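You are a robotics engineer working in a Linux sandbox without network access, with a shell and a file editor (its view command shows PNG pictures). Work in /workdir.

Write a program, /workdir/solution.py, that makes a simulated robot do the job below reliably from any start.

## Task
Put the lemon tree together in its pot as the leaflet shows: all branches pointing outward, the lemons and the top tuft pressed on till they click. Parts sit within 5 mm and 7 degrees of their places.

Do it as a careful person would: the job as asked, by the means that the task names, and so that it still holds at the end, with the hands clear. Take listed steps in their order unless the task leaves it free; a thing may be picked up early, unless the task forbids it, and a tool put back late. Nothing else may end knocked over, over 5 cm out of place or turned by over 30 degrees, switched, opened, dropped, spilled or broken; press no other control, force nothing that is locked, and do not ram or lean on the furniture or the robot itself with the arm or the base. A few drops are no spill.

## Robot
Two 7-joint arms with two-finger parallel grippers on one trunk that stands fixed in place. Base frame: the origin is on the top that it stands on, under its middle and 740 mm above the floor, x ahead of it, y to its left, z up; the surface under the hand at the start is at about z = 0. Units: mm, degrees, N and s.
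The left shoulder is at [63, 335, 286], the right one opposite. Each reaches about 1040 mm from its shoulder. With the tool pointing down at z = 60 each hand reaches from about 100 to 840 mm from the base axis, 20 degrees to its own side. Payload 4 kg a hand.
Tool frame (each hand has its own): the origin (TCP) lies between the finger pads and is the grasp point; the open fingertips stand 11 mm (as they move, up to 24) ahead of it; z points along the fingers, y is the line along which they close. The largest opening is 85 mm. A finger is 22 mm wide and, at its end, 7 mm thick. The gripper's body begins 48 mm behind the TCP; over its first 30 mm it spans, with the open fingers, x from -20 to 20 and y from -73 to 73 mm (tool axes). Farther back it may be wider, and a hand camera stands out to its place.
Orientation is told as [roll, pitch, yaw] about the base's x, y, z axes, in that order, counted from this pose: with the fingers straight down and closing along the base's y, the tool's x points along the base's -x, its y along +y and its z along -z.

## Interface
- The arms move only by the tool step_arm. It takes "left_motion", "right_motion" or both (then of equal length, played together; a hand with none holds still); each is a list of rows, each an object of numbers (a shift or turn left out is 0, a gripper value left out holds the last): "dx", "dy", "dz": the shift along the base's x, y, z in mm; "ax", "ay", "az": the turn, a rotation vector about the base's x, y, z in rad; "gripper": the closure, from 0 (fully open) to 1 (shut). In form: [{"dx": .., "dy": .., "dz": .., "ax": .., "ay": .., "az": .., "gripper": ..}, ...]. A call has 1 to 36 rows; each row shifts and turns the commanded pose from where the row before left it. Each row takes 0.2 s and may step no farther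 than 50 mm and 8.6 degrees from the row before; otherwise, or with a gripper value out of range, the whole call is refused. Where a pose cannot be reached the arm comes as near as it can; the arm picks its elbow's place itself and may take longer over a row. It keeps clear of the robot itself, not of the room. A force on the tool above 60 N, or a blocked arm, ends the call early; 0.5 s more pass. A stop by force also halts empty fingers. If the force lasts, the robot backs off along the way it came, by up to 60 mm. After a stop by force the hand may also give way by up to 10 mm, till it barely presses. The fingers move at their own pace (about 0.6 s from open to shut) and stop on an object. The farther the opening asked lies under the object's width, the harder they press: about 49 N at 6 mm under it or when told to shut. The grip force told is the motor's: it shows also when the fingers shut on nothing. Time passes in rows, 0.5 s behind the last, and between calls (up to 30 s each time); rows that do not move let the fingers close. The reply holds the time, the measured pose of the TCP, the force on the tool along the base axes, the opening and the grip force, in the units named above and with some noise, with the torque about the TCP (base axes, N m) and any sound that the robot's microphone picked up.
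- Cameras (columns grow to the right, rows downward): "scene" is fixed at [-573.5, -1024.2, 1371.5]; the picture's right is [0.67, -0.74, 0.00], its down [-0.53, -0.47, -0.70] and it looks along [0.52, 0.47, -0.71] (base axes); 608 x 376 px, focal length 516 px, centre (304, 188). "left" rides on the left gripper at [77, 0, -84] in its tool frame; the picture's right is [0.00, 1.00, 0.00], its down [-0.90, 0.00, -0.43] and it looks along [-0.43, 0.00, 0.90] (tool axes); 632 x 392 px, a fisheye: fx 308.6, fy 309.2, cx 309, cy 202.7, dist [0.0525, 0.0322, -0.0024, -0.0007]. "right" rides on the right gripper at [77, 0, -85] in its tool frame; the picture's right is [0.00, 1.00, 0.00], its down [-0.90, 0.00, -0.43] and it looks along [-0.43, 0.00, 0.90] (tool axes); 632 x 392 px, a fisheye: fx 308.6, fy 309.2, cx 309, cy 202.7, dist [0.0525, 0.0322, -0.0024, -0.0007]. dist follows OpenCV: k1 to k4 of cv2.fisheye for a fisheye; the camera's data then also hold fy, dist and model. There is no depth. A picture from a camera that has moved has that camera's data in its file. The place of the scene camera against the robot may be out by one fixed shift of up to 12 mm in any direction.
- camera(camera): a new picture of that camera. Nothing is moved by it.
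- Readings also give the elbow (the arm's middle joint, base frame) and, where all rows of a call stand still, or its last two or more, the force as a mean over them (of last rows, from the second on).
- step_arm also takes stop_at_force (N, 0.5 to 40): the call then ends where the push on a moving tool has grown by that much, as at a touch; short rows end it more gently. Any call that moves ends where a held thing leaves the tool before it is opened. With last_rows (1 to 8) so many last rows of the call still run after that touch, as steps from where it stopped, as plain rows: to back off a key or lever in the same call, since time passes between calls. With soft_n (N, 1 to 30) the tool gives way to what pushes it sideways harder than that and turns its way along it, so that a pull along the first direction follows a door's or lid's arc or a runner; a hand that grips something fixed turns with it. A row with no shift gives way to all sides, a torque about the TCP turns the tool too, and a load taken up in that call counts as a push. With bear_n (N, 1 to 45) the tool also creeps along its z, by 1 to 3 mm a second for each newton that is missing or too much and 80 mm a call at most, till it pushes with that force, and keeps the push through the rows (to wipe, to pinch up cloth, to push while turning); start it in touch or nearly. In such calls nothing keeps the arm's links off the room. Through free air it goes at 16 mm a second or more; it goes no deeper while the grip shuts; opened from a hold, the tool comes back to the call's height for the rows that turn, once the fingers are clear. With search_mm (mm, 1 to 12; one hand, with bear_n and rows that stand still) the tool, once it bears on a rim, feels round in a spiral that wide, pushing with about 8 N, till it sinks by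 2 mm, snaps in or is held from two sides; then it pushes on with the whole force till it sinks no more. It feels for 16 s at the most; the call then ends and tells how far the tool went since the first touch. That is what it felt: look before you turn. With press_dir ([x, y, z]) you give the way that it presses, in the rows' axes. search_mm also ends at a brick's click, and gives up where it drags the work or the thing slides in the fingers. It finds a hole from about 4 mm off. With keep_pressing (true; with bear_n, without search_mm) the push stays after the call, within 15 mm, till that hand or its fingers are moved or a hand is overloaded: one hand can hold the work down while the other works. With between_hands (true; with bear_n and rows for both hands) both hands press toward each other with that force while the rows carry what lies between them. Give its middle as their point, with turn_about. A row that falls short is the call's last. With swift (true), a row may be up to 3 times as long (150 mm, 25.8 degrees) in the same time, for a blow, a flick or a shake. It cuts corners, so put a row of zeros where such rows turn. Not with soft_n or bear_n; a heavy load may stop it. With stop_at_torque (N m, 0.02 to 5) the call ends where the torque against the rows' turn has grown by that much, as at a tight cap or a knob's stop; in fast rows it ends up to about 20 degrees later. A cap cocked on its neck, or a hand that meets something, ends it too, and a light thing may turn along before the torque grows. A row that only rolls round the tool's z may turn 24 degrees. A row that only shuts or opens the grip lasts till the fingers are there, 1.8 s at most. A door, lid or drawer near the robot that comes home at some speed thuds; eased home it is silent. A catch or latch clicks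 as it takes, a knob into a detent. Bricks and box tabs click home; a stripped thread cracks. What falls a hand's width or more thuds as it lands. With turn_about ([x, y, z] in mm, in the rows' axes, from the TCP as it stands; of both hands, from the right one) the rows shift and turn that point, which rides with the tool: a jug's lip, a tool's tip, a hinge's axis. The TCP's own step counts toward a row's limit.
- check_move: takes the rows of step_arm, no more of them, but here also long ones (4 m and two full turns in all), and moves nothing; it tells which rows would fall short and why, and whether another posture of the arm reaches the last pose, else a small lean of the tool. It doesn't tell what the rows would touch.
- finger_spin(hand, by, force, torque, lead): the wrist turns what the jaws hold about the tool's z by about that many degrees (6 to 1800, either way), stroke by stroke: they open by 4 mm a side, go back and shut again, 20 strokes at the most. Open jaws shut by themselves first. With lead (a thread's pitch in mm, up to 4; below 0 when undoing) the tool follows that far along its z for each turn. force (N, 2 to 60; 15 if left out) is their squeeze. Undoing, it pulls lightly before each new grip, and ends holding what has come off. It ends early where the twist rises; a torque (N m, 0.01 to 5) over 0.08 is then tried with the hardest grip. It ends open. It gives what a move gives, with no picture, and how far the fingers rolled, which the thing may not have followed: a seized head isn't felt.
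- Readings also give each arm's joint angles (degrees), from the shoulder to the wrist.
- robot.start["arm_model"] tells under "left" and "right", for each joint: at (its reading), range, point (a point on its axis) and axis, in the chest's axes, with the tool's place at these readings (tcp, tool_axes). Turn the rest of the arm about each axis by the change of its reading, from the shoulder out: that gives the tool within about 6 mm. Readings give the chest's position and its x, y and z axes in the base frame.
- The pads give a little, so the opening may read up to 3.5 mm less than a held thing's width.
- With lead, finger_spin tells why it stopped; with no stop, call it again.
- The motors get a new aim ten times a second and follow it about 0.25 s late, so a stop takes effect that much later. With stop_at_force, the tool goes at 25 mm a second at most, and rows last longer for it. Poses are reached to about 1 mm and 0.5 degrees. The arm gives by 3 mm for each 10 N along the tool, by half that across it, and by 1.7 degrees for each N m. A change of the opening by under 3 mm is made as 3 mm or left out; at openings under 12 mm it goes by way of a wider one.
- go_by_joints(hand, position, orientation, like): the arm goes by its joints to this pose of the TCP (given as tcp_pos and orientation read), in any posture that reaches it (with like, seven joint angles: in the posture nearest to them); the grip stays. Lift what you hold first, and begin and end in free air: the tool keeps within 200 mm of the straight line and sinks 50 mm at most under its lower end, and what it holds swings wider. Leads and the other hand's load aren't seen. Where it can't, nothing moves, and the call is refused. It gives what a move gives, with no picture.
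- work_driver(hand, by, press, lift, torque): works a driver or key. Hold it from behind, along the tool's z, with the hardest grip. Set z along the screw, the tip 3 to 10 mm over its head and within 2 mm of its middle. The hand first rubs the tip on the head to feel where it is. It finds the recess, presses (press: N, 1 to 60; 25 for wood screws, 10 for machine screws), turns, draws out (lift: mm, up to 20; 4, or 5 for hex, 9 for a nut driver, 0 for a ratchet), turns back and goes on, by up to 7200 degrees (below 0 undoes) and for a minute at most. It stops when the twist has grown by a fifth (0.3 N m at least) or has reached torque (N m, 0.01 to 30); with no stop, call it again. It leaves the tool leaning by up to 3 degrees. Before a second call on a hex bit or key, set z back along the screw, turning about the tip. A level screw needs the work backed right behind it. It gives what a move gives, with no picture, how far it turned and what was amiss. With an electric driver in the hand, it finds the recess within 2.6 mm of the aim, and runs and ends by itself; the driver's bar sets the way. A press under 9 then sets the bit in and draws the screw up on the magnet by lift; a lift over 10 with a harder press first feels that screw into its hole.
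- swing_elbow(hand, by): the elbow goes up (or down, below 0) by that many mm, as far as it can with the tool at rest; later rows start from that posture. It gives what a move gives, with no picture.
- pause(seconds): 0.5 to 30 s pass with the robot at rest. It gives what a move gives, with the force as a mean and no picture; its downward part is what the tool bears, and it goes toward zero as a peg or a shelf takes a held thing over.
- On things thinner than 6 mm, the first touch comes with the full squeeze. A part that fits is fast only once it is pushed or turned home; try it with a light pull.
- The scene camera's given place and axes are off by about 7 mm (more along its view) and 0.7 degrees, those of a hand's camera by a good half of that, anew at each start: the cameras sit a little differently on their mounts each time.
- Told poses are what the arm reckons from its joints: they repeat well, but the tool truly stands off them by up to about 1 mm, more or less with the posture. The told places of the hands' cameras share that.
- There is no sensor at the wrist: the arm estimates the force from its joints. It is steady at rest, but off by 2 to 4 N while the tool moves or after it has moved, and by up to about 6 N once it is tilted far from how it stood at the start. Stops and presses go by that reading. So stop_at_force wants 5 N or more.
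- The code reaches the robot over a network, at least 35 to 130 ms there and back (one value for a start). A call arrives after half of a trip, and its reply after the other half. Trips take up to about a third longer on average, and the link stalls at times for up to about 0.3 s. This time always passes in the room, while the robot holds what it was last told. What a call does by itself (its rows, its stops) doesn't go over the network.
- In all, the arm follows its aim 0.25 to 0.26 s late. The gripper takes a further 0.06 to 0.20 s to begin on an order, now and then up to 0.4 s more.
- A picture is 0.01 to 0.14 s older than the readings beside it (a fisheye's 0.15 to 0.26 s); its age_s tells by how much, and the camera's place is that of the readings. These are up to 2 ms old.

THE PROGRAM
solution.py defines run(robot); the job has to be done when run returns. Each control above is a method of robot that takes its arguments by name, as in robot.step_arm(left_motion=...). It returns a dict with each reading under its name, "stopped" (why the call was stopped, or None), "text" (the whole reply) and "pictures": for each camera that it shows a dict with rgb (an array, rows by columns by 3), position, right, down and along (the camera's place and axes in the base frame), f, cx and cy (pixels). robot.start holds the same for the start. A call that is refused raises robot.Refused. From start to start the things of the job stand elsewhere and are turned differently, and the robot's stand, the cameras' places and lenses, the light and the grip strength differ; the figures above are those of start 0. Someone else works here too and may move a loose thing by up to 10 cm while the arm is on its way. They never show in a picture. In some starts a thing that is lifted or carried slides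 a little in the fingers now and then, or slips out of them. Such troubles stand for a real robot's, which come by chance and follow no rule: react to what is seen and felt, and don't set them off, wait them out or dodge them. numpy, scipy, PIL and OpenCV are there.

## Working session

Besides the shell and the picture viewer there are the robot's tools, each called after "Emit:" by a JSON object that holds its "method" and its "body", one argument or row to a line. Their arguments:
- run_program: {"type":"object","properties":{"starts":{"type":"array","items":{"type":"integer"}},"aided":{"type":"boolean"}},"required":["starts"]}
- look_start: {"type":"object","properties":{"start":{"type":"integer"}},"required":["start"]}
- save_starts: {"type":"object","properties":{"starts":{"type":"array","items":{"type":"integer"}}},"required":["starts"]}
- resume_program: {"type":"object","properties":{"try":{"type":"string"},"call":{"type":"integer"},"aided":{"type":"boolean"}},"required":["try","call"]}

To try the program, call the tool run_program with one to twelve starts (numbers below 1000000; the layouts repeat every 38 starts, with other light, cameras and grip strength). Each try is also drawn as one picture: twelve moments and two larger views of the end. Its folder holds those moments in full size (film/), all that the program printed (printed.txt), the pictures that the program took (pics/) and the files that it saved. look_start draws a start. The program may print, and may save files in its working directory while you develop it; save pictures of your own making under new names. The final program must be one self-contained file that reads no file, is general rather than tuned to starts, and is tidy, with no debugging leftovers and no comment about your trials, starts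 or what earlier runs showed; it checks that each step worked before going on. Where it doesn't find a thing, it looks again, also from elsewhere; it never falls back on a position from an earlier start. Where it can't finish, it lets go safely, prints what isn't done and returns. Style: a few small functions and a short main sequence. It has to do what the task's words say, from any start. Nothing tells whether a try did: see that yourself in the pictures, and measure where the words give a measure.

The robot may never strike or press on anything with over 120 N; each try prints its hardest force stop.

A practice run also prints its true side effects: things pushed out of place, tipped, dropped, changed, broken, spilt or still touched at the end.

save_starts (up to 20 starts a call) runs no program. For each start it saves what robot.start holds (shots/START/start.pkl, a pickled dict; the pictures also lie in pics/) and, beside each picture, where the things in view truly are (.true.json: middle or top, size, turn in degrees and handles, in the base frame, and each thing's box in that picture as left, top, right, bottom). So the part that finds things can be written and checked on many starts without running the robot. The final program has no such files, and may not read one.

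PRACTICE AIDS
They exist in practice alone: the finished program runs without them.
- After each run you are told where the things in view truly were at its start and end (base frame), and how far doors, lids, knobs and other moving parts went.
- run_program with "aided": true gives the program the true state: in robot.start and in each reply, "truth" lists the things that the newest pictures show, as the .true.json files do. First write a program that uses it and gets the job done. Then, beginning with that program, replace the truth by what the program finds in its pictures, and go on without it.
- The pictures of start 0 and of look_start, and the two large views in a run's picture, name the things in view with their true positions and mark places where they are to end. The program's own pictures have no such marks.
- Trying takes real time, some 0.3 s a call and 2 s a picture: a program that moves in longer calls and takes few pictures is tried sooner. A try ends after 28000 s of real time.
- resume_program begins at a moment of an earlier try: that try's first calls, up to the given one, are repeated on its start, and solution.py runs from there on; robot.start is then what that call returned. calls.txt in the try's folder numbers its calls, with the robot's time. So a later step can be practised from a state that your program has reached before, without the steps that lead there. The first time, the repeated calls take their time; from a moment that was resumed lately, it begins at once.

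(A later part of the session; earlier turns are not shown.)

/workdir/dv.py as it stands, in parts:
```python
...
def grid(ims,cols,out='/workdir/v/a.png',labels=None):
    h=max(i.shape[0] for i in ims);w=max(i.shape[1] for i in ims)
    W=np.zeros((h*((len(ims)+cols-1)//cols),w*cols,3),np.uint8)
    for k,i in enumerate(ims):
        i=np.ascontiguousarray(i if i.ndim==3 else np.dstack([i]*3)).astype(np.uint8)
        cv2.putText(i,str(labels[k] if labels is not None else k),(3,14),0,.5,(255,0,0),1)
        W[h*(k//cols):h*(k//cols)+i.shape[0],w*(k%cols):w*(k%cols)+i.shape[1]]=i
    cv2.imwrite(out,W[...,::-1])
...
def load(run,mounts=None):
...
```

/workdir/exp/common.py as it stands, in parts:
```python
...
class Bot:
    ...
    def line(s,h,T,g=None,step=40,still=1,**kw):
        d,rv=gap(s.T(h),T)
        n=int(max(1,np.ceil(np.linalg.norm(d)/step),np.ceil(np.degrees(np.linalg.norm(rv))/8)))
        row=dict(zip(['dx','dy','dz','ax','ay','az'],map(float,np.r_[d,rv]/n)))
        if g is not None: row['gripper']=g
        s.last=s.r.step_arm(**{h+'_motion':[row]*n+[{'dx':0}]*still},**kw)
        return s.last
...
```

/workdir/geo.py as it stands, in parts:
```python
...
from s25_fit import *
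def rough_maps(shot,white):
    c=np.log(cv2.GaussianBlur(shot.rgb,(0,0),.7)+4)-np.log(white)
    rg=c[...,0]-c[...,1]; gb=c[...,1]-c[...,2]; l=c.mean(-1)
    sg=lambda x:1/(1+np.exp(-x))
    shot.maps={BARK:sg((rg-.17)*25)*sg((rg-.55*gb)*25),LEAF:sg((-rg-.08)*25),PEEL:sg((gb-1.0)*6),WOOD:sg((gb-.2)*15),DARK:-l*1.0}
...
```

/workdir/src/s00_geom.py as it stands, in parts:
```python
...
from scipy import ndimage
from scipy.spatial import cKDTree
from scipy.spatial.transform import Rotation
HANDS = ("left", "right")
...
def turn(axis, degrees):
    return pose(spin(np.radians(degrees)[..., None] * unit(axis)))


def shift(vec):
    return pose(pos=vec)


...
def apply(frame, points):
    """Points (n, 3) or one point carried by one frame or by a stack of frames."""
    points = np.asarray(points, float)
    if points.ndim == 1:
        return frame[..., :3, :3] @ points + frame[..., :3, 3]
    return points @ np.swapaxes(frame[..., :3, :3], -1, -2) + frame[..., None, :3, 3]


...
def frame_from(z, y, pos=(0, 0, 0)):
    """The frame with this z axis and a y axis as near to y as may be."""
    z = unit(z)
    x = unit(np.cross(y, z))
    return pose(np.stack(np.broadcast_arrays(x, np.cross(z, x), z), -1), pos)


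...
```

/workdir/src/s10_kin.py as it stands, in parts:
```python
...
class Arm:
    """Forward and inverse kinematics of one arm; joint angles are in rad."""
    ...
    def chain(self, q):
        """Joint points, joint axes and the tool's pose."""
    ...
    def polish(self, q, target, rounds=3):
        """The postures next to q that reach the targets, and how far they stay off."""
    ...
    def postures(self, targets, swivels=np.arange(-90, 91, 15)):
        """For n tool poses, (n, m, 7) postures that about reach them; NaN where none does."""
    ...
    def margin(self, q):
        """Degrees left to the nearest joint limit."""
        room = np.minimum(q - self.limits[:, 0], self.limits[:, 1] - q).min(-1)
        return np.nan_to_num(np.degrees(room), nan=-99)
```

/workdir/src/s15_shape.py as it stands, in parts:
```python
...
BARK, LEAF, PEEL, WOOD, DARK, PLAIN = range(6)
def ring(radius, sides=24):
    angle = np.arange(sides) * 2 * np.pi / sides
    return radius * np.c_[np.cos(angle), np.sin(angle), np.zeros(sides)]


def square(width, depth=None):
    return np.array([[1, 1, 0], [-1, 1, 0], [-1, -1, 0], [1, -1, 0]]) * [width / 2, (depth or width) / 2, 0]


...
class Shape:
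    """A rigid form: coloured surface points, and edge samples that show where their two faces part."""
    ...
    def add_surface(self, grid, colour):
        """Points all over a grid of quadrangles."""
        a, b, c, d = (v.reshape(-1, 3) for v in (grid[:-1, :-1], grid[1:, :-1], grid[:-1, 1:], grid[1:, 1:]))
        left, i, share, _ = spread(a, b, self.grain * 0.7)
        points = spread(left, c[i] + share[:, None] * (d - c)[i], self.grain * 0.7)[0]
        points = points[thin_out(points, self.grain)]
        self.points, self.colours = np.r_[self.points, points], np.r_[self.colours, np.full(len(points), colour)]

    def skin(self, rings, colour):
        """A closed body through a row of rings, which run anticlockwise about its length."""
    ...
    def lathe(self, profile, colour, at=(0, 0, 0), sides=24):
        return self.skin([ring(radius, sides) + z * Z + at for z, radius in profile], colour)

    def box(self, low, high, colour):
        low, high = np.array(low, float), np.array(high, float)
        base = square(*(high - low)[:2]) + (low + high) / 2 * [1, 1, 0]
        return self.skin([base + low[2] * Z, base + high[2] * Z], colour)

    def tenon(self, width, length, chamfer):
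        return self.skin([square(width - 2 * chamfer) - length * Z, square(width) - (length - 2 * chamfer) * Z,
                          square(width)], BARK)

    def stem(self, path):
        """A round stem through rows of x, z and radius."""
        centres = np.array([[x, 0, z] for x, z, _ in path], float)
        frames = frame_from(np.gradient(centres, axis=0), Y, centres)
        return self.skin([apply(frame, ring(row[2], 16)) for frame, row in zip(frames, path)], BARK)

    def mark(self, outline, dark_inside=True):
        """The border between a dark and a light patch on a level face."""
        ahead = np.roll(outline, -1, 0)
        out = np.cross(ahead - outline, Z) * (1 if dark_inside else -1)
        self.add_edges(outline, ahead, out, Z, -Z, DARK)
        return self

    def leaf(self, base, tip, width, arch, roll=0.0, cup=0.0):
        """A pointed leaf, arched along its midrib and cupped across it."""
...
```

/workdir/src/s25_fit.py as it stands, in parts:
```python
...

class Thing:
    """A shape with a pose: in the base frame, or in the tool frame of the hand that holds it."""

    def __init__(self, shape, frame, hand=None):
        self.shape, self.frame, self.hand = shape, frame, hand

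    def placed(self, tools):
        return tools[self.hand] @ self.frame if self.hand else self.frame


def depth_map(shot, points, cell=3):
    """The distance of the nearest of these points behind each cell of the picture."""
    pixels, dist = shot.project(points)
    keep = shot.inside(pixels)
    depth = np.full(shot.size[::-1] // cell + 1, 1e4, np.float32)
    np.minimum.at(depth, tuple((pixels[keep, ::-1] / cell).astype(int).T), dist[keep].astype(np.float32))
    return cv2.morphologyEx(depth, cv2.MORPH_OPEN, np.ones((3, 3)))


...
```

View /workdir/v/a.png

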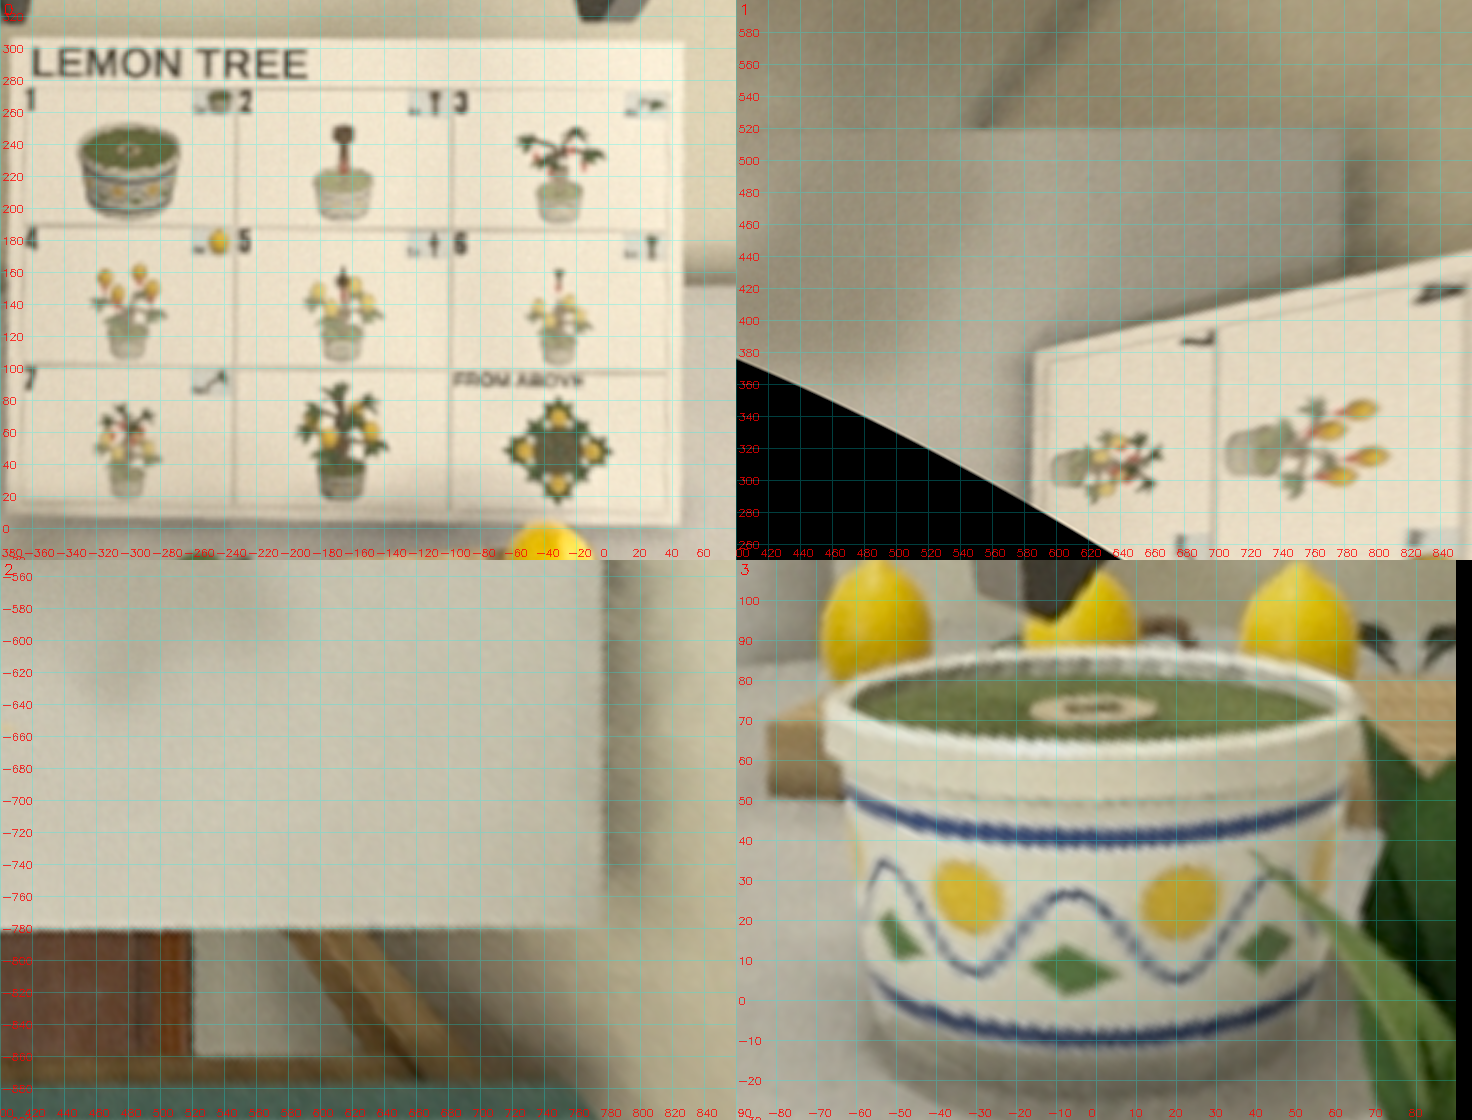

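```bash
cd /workdir
cat > src/s30_parts.py <<'EOF'
from s25_fit import *


# ---------------------------------------------------------------- the kit, as measured (mm)

def quarter_turns(frame, start=0):
    return turn(Z, start + 90 * np.arange(4)) @ frame


def with_sockets(shape, sockets, width):
    for socket in sockets:
        shape.mark(apply(socket, square(width)))
    return shape


def with_leaves(shape, base, rows):
    """Leaves from one base: rows of tip, width, arch, roll and cup; those off the middle come in pairs."""
    for (x, y, z), width, arch, roll, cup in rows:
        for side in (1, -1) if y else (1,):
            shape.leaf(base, (x, side * y, z), width, arch, side * roll, cup)
    return shape


def peg_shape():
    return Shape().skin([square(6.2), square(7.8) + 1.6 * Z, square(7.8) + 27.3 * Z], BARK)


def pot_shape():
    shape = Shape(2.5).lathe([(0, 56), (62, 64), (63, 67), (78, 67), (78, 61), (72, 61)], PLAIN)
    shape.add_surface(np.array([ring(r, 48) + 74 * Z for r in (17, 60)]), LEAF)
    return with_sockets(shape.mark(ring(15.8) + POT_SOCKET[:3, 3], False), [POT_SOCKET], 14)


def thick_shape():
    shape = Shape().tenon(14, 33.5, 1.5)
    shape.lathe([(0, 11.8), (9, 10.4), (43, 9.5), (49.6, 12.7), (55.8, 23.75), (77, 23.75)], BARK)
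    return with_sockets(with_sockets(shape, [THIN_SOCKET], 10.55), BRANCH_SOCKETS, 8.55)


def thin_shape():
    shape = Shape().tenon(10, 22, 1.4).lathe([(0, 7.75), (28.4, 7.5), (37.7, 12.9), (44.3, 20.8), (65.1, 20.8)], BARK)
    shape.lathe([(65.1, 6.1), (95.1, 6.1)], BARK).lathe([(95.1, 3), (107.7, 3), (109.2, 1.5)], BARK)
    return with_sockets(shape, SPRIG_SOCKETS, 8.6)


def branch_shape():
    shape = peg_shape().stem([(0, 27.7, 5.5), (5, 31.8, 5.6), (12, 34.9, 5.6), (30, 33.7, 5.6), (66, 33.9, 5.6)])
    shape.lathe([(33, 4.2), (43.6, 8.9)], LEAF, (69.3, 0, 0), 16).lathe([(43.6, 2.8), (56.4, 2.8)], LEAF, (69.3, 0, 0), 12)
    return with_leaves(shape, (69.8, 0, 32.4), [((125.2, 0, 26.2), 25.5, 6.9, 0, 0.2),
                                                ((105, 35.9, 20.3), 25.7, 6.6, 8, 0.2),
                                                ((73, 39.8, 10.2), 25.3, 6.5, 13, 0.16)])


def sprig_shape():
    shape = peg_shape().stem([(0, 27.9, 5.05), (6, 35.8, 5.05), (14, 41.1, 5.05), (28, 46.8, 5.05), (45.8, 52.1, 5.05)])
    shape.lathe([(58, 3), (65, 7)], PLAIN, (48, 0, 0), 8)
    return with_leaves(shape, (45.9, 0, 52.3), [((97.3, 0, 53.6), 23.6, 6.4, 0, 0.2),
                                                ((81.3, 28.1, 69.7), 23.6, 6.5, 7.7, 0.13),
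                                                ((79.4, 23.8, 28.4), 23.7, 7.6, 8.5, 0.02)])


def lemon_shape():
    return Shape().lathe([(0, 4.5), (2, 9.8), (6, 14.9), (12, 18.9), (20, 21.3), (28, 22.3), (36, 21.8), (44, 19.1),
                          (50, 15.4), (54, 10.7), (58, 5.6), (61, 3.8), (62, 1)], PEEL)


def tuft_shape():
    shape = Shape().lathe([(0.5, 7.2), (2.5, 7.9), (28, 7.9), (33.8, 5.7)], BARK)
    for angle in (0, 120, 240):
        shape.leaf((0, 0, 32.3), apply(turn(Z, angle), (23.9, 0, 74)), 21, 4.6, 0, 0.16)
        shape.leaf((0, 0, 31.7), apply(turn(Z, angle + 60), (12.2, 0, 83.7)), 21.6, 4.9, 0, 0.24)
    return shape


POT_SOCKET = shift([0, 0, 74.5])
THIN_SOCKET = shift([0, 0, 77])
BRANCH_SOCKETS = quarter_turns(shift([15.9, 0, 77]))
SPRIG_SOCKETS = quarter_turns(shift([13.6, 0, 65.1]), 45)
LEMON_SEAT = shift([69.3, 0, 43.6])
TUFT_SEAT = shift([0, 0, 95.1])

SHAPES = {"pot": pot_shape(), "thick trunk": thick_shape(), "thin trunk": thin_shape(), "branch": branch_shape(),
          "sprig": sprig_shape(), "lemon": lemon_shape(), "tuft": tuft_shape(),
          "rack": Shape(3).box((-160, -75, 0), (160, 75, 30), WOOD),
          "leaflet": Shape(6).skin([[(0, y, 0), (150, y, 262), (205, y, 0)] for y in (-213, 213)], PLAIN)}
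EOF
python3 - <<'EOF'
import re
p='/workdir/src/s25_fit.py'; t=open(p).read()
a=t.index('class Thing:'); b=t.index('def depth_map')
t=t[:a]+t[b:]
open(p,'w').write(t)
p='/workdir/geo.py'; t=open(p).read()
t=t.replace('def rough_maps','''class Thing:
    def __init__(self, shape, frame, hand=None): self.shape, self.frame, self.hand = shape, frame, hand
    def placed(self, tools): return tools[self.hand] @ self.frame if self.hand else self.frame
def rough_maps''',1)
open(p,'w').write(t)
EOF
cat > src/s35_body.py <<'EOF'
from s30_parts import *


# ---------------------------------------------------------------- the robot's body, as balls (x, y, z, radius)

CAMERA = frame_from([-0.431, 0, 0.902], [-0.902, 0, -0.431], [77, 0, -84.5])


def chain_of_balls(a, b, radius, count, offsets=((0, 0, 0),)):
    centres = (np.linspace(a, b, count)[:, None] + np.array(offsets)).reshape(-1, 3)
    return np.c_[centres, np.full(len(centres), radius)]


def knuckle_angle(width):
    return np.arccos((width / 2 - 4.9) / 57.15)


def finger_tip(width):
    """How far the fingertips stand ahead of the TCP at this opening."""
    return 57.15 * np.sin(knuckle_angle(width)) - 32


def finger_balls(width):
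    tip, side, crank = finger_tip(width), width / 2, knuckle_angle(width) - np.radians(56)
    pivot = np.array([0, side + 7.8, tip - 45.3])
    elbow, lever = pivot + (0, 18, -5.5), (0, 30.6 + 31.8 * np.cos(crank), 31.8 * np.sin(crank) - 83.4)
    finger = np.concatenate([
        chain_of_balls((0, side + 3.5, tip - 3.2), (0, side + 3.5, tip - 34), 3.6, 7, np.outer([-7.7, -2.6, 2.6, 7.7], X)),
        chain_of_balls((0, side + 7.5, tip - 11), (0, side + 7.5, tip - 38), 5.5, 5, np.outer([-4, 4], X)),
        chain_of_balls(pivot, elbow, 7.5, 3, np.outer([-7, 7], X)),
        chain_of_balls(elbow, lever, 8, 6, np.outer([-7, 7], X)),
        chain_of_balls(pivot, (0, 12.7, -77.4), 7, 7, np.outer([-13, 0, 13], X))])
    return np.r_[finger, finger * [1, -1, 1, 1]]


PALM = np.concatenate([
    chain_of_balls((0, -11, -64), (0, 11, -64), 16, 2), chain_of_balls((0, -42, -84), (0, 42, -84), 15, 5),
    np.c_[ring(26, 8) - 112 * Z, np.full(8, 14)], chain_of_balls((0, 0, -135), (0, 0, -195), 41, 3),
    chain_of_balls((-42, 0, -94), (-42, 0, -108), 21, 2), chain_of_balls((58, -28, -152), (58, 28, -152), 21, 3),
    chain_of_balls((45, 0, -118), (62, 0, -110), 9, 2), [[81, 0, -97, 21]]])
POLE = np.concatenate([chain_of_balls((-40, 0, 40), (40, 0, 70), 55, 4), chain_of_balls((-10, 0, 120), (-10, 0, 900), 35, 20)])


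def hand_balls(width):
    return np.r_[finger_balls(width), PALM]


def carry(frame, balls):
    centres = apply(frame, balls[:, :3])
    return np.concatenate([centres, np.broadcast_to(balls[:, 3:], centres.shape[:-1] + (1,))], -1)


def link_balls(arm, q):
    """Balls along the upper arm (6), the forearm (6) and the wrist (2)."""
    points, _, tool = arm.chain(q)
    shoulder, elbow, wrist = (points[..., i, None, :] for i in (1, 3, 5))
    centres = np.concatenate([shoulder + np.linspace(0.3, 1, 6)[:, None] * (elbow - shoulder),
                              elbow + np.linspace(0.17, 1, 6)[:, None] * (wrist - elbow),
                              apply(tool, np.outer([-270, -230], Z))], -2)
    radii = np.broadcast_to(np.repeat([62.0, 54, 47], [6, 6, 2])[:, None], centres.shape[:-1] + (1,))
    return np.concatenate([centres, radii], -1), tool


def column_balls(arm):
    return chain_of_balls(arm.shoulder * [1, 1, 0.03], arm.shoulder, 53, 9)


def ball_gap(a, b):
    """The least gap between each set of balls in a and the balls b."""
    dist = (a[..., :3] ** 2).sum(-1)[..., None] - 2 * a[..., :3] @ np.swapaxes(b[..., :3], -1, -2)
    dist = np.sqrt(np.maximum(dist + (b[..., :3] ** 2).sum(-1)[..., None, :], 0))
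    return ((dist - b[..., None, :, 3]).min(-1) - a[..., 3]).min(-1)


class Space:
    """What a moving arm has to keep clear of: the table, the walls, things and the rest of the robot."""

    def __init__(self, points, balls, corner):
        self.tree, self.balls, self.corner = cKDTree(np.r_[points, [[0, 0, -1e4]]]), balls, corner

    def gap(self, balls, limit=40):
        """The least gap around each set of balls, up to the limit."""
        centres, radii = balls[..., :3], balls[..., 3]
        free = np.minimum(centres[..., 2], (self.corner - centres[..., :2]).min(-1))
        for group, bound in ((radii <= 16, 16), (radii > 16, 62)):
            free[group] = np.minimum(free[group], self.tree.query(centres[group], distance_upper_bound=bound + limit)[0])
        return np.minimum((free - radii).min(-1), np.minimum(ball_gap(balls, self.balls) - ROBOT_ROOM, limit))

    def link_gap(self, arm, q, limit=40):
        return self.gap(link_balls(arm, q)[0], limit)

    def arm_gap(self, arm, q, load, limit=40):
        """The least gap around an arm in these postures, with these balls riding on its tool."""
        links, tool = link_balls(arm, q)
        riding = carry(tool, load)
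        return np.minimum(self.gap(np.concatenate([links, riding], -2), limit), ball_gap(riding, links[..., :6, :]))


ROBOT_ROOM = 12


# ---------------------------------------------------------------- choosing postures and ways

SWIVELS = np.arange(-75, 76, 15)


def posture_costs(arm, tools, q_now=None):
    """The postures that about reach these tool poses, and what each costs (inf if it is of no use)."""
    q = arm.postures(tools, SWIVELS)
    degrees = np.degrees(np.nan_to_num(q))
    room = np.minimum(arm.margin(q), np.minimum(abs(degrees[..., 5]), degrees[..., 3] - 10))
    cost = (np.tile(SWIVELS, 4) / 45) ** 2 + (np.maximum(0, 25 - room) / 8) ** 2 + 2.0 * (degrees[..., 1] < -25)
    if q_now is not None:
        cost = cost + abs(degrees - np.degrees(q_now)).max(-1) / 50
    return q, np.where(room > 8, cost, np.inf)


def clear_posture(arm, space, tools, q_now=None):
    """Postures along a short row of tool poses that keep the links clear, and their cost; or None."""
    q, cost = (v[0] for v in posture_costs(arm, tools[:1], q_now))
    order = np.argsort(cost)[:min(10, np.isfinite(cost).sum())]
    if not len(order):
        return None
    rows, good = [q[order]], np.ones(len(order), bool)
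    for tool in tools:
        row, miss = arm.polish(rows[-1], tool, 4)
        good &= (miss < 0.5) & (arm.margin(row) > 5) & (abs(row[:, 5]) > 0.1) & (row[:, 3] > 0.25)
        good &= space.link_gap(arm, row, 20) > 12
        rows.append(row)
    return (np.array(rows[1:])[:, np.argmax(good)], cost[order][np.argmax(good)]) if good.any() else None


def sweep(a, b, step=0.035):
    return np.linspace(a, b, int(abs(b - a).max() / step) + 2)


def route(arm, space, load, start, end, rng):
    """Postures from start to end with clear, straight ways between them; None if none is found."""
    need = min(18, 0.75 * space.arm_gap(arm, np.array([start, end]), load).min() - 1)

    def blocked(a, b):
        way = sweep(a, b)
        return any(space.arm_gap(arm, way[k::4], load, 20).min(initial=99) < need for k in (2, 0, 1, 3))

    if not blocked(start, end):
        return [start, end]
    share = np.clip(rng.uniform(-0.3, 1.3, (500, 1)), 0, 1)
    nodes = start + share * (end - start) + rng.normal(size=(500, 7)) * rng.uniform(0.08, 0.7, (500, 1))
    nodes = nodes[arm.margin(nodes) > 10]
    nodes = np.r_[[start, end], nodes[space.arm_gap(arm, nodes, load) > 30][:150]]
    cost = abs(nodes[:, None] - nodes).max(-1) + 0.3 * np.linalg.norm(nodes[:, None] - nodes, axis=-1) + 0.3
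    passed = {}
    for _ in range(400):
        before = csgraph.dijkstra(cost, indices=1, return_predecessors=True)[1]
        path = [0]
        while path[-1] > 1 or len(path) == 1:
            path.append(before[path[-1]])
        if path[-1] < 0:
            break
        for a, b in zip(path, path[1:]):
            if (a, b) not in passed:
                passed[a, b] = not blocked(nodes[a], nodes[b])
            if not passed[a, b]:
                cost[a, b] = cost[b, a] = np.inf
                break
        else:
            return list(nodes[path])
    return None


def legs(arm, a, b):
    """The way from a to b, cut into pieces on which the tool keeps near its straight line."""
    places = arm.chain(np.linspace(a, b, 15))[2][:, :3, 3]
    bow = np.linalg.norm(places - np.linspace(places[0], places[-1], 15), axis=1).max()
    if bow < 130 and places[:, 2].min() > places[[0, -1], 2].min() - 25:
        return [b]
    return legs(arm, a, (a + b) / 2) + legs(arm, (a + b) / 2, b)
EOF
sed -i 's/^from scipy.spatial import cKDTree/from scipy.sparse import csgraph\nfrom scipy.spatial import cKDTree/' src/s00_geom.py
cat > g9.py <<'EOF'
from dv import *
from s35_body import *
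M=pickle.load(open('mount0.pkl','rb')); S4=load(4,M)
st=pickle.load(open('shots/0/start.pkl','rb')); arms={h:Arm(st['arm_model'][h],st['chest position']) for h in HANDS}
def drawballs(im,proj,B,f,sc):
    px,d=proj(B[:,:3])
    for u,dd,r in zip(px,d,B[:,3]): cv2.circle(im,tuple(np.round(u*sc*16).astype(int)),int(16*sc*f*r/dd),(0,255,0),1,cv2.LINE_AA,4)
ims=[]
for i in (1,5,6,18):
    s=S4[i]; im=cv2.resize(s.rgb.astype(np.uint8),None,fx=1.4,fy=1.4)
    B=carry(s.tools['left'],hand_balls(s.widths['left']) if s.hand=='right' else finger_balls(s.widths['left']))
    if s.hand=='left': B=np.r_[B,POLE,column_balls(arms['left'])]
    drawballs(im,s.project,B,309,1.4); ims.append(im)
for k in (0,8):
    st=pickle.load(open(f'shots/{k}/start.pkl','rb')); p=st['pictures']['scene']; im=cv2.resize(p['rgb'],None,fx=1.4,fy=1.4)
    def proj(P):
        P=P-p['position']; z=P@p['along']; return np.c_[P@p['right'],P@p['down']]/z[:,None]*p['f']+[p['cx'],p['cy']],z
    B=np.concatenate([POLE]+[np.r_[column_balls(arms[h]),link_balls(arms[h],np.radians(st[h+'_joint angles']))[0]] for h in HANDS])
    drawballs(im,proj,B,p['f'],1.4); ims.append(im)
grid(ims,2)
print({k:(len(v.points),len(v.edges)) for k,v in SHAPES.items()})
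EOF
python3 g9.py
```

```text
{'pot': (10924, 40), 'thick trunk': (5324, 1360), 'thin trunk': (4927, 1684), 'branch': (4621, 1123), 'sprig': (3665, 789), 'lemon': (3804, 1512), 'tuft': (3380, 720), 'rack': (13714, 396), 'leaflet': (10906, 0)}
```

View /workdir/v/a.png

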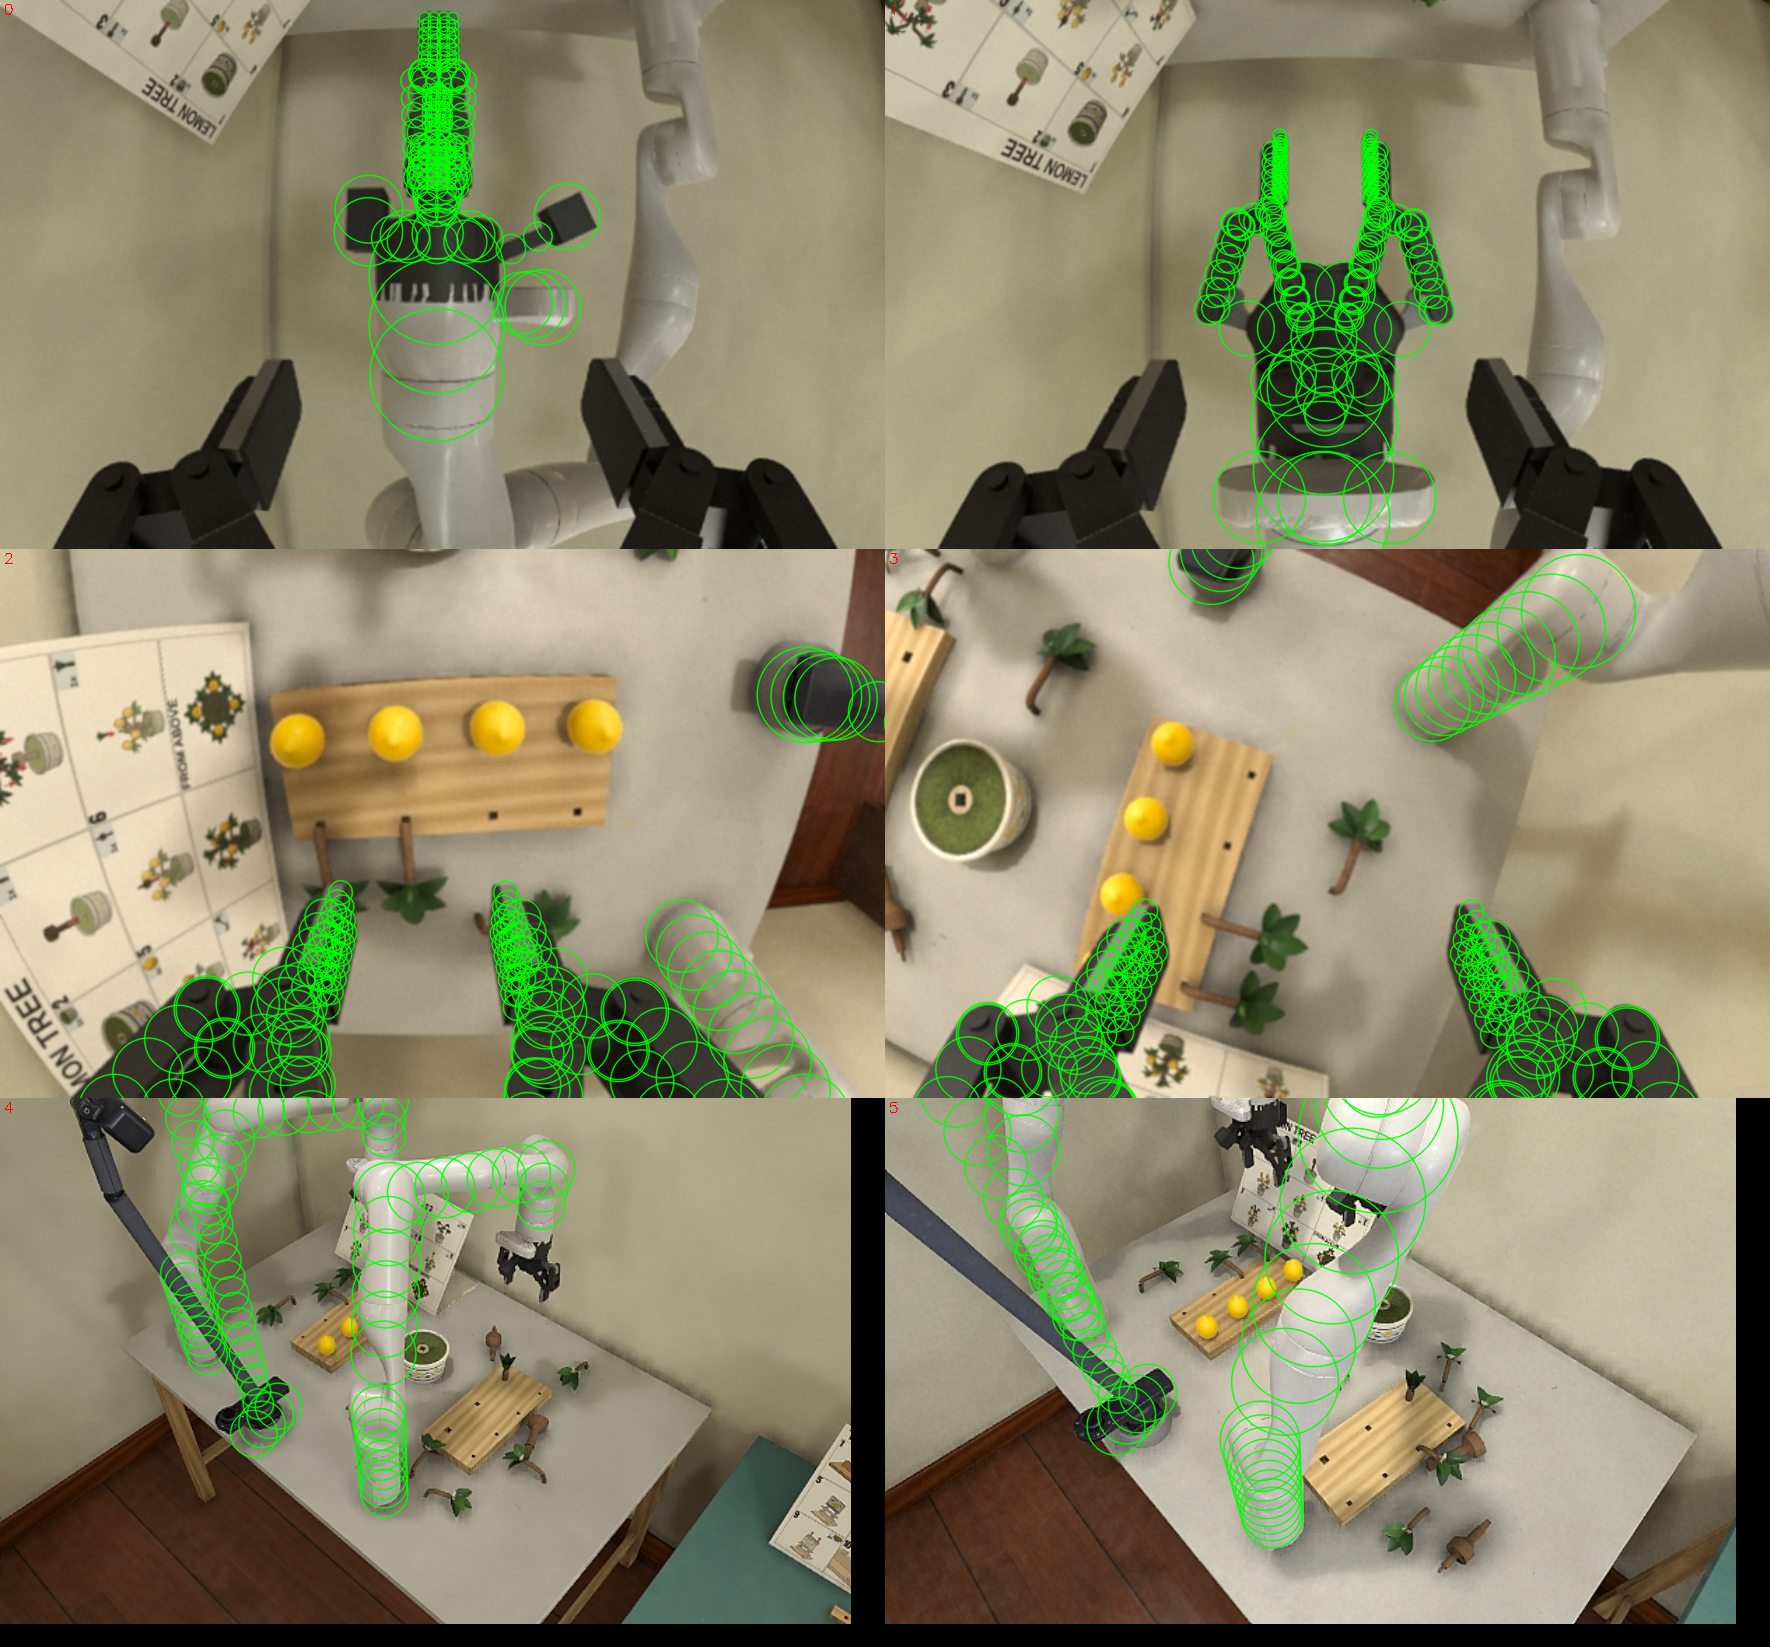

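```bash
cd /workdir && ls -la . src exp && wc -l src/*.py && cat build.py
```

```text
.:
total 108
drwxr-xr-x  9 agent agent  4096 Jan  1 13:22 .
drwxr-xr-x 22 root  root   4096 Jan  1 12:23 ..
-rw-r--r--  1 agent agent   357 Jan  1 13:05 build.py
-rw-r--r--  1 agent agent  2452 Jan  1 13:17 dv.py
drwxr-xr-x  2 agent agent  4096 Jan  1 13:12 exp
-rw-r--r--  1 agent agent   887 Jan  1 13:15 g1.py
-rw-r--r--  1 agent agent   905 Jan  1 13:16 g2.py
-rw-r--r--  1 agent agent  1738 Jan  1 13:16 g3.py
-rw-r--r--  1 agent agent   743 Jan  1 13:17 g4.py
-rw-r--r--  1 agent agent  2128 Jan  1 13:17 g5.py
-rw-r--r--  1 agent agent   993 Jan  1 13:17 g6.py
-rw-r--r--  1 agent agent  1511 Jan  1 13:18 g7.py
-rw-r--r--  1 agent agent  1036 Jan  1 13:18 g8.py
-rw-r--r--  1 agent agent  1266 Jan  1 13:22 g9.py
-rw-r--r--  1 agent agent  3321 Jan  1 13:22 geo.py
-rw-r--r--  1 agent agent   695 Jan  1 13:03 mont.py
-rw-r--r--  1 agent agent   457 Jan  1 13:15 mount0.pkl
drwxr-xr-x  2 agent agent  4096 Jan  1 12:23 pics
drwxr-xr-x  5 agent agent  4096 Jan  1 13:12 runs
drwxr-xr-x 22 agent agent  4096 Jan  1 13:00 shots
-rw-r--r--  1 agent agent 11374 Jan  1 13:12 solution.py
drwxr-xr-x  2 agent agent  4096 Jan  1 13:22 src
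drwxr-xr-x  3 agent agent  4096 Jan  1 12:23 start0
drwxr-xr-x  2 agent agent  4096 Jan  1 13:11 v

exp:
total 20
drwxr-xr-x 2 agent agent 4096 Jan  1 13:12 .
drwxr-xr-x 9 agent agent 4096 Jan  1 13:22 ..
-rw-r--r-- 1 agent agent 3424 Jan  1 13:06 common.py
-rw-r--r-- 1 agent agent 1416 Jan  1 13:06 e1.py
-rw-r--r-- 1 agent agent 1287 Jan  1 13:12 e2.py

src:
total 44
drwxr-xr-x 2 agent agent 4096 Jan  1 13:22 .
drwxr-xr-x 9 agent agent 4096 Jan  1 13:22 ..
-rw-r--r-- 1 agent agent 2651 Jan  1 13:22 s00_geom.py
-rw-r--r-- 1 agent agent 4064 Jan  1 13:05 s10_kin.py
-rw-r--r-- 1 agent agent 5291 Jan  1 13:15 s15_shape.py
-rw-r--r-- 1 agent agent 1704 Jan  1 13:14 s20_view.py
-rw-r--r-- 1 agent agent 3061 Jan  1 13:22 s25_fit.py
-rw-r--r-- 1 agent agent 3797 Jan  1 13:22 s30_parts.py
-rw-r--r-- 1 agent agent 7973 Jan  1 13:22 s35_body.py
   90 src/s00_geom.py
   74 src/s10_kin.py
  104 src/s15_shape.py
   37 src/s20_view.py
   54 src/s25_fit.py
   85 src/s30_parts.py
  177 src/s35_body.py
  621 total
"""build.py [extra files...]: concatenates src/s*.py (+ extras) to solution.py"""
import sys,glob,re
files=sorted(glob.glob('/workdir/src/s*.py'))+sys.argv[1:]
out=[]
for f in files:
    t=open(f).read()
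    t=re.sub(r'^from s\d\d_\w+ import \*\n','',t,flags=re.M)
    out.append(t.strip('\n')+'\n')
open('/workdir/solution.py','w').write('\n\n'.join(out))
```

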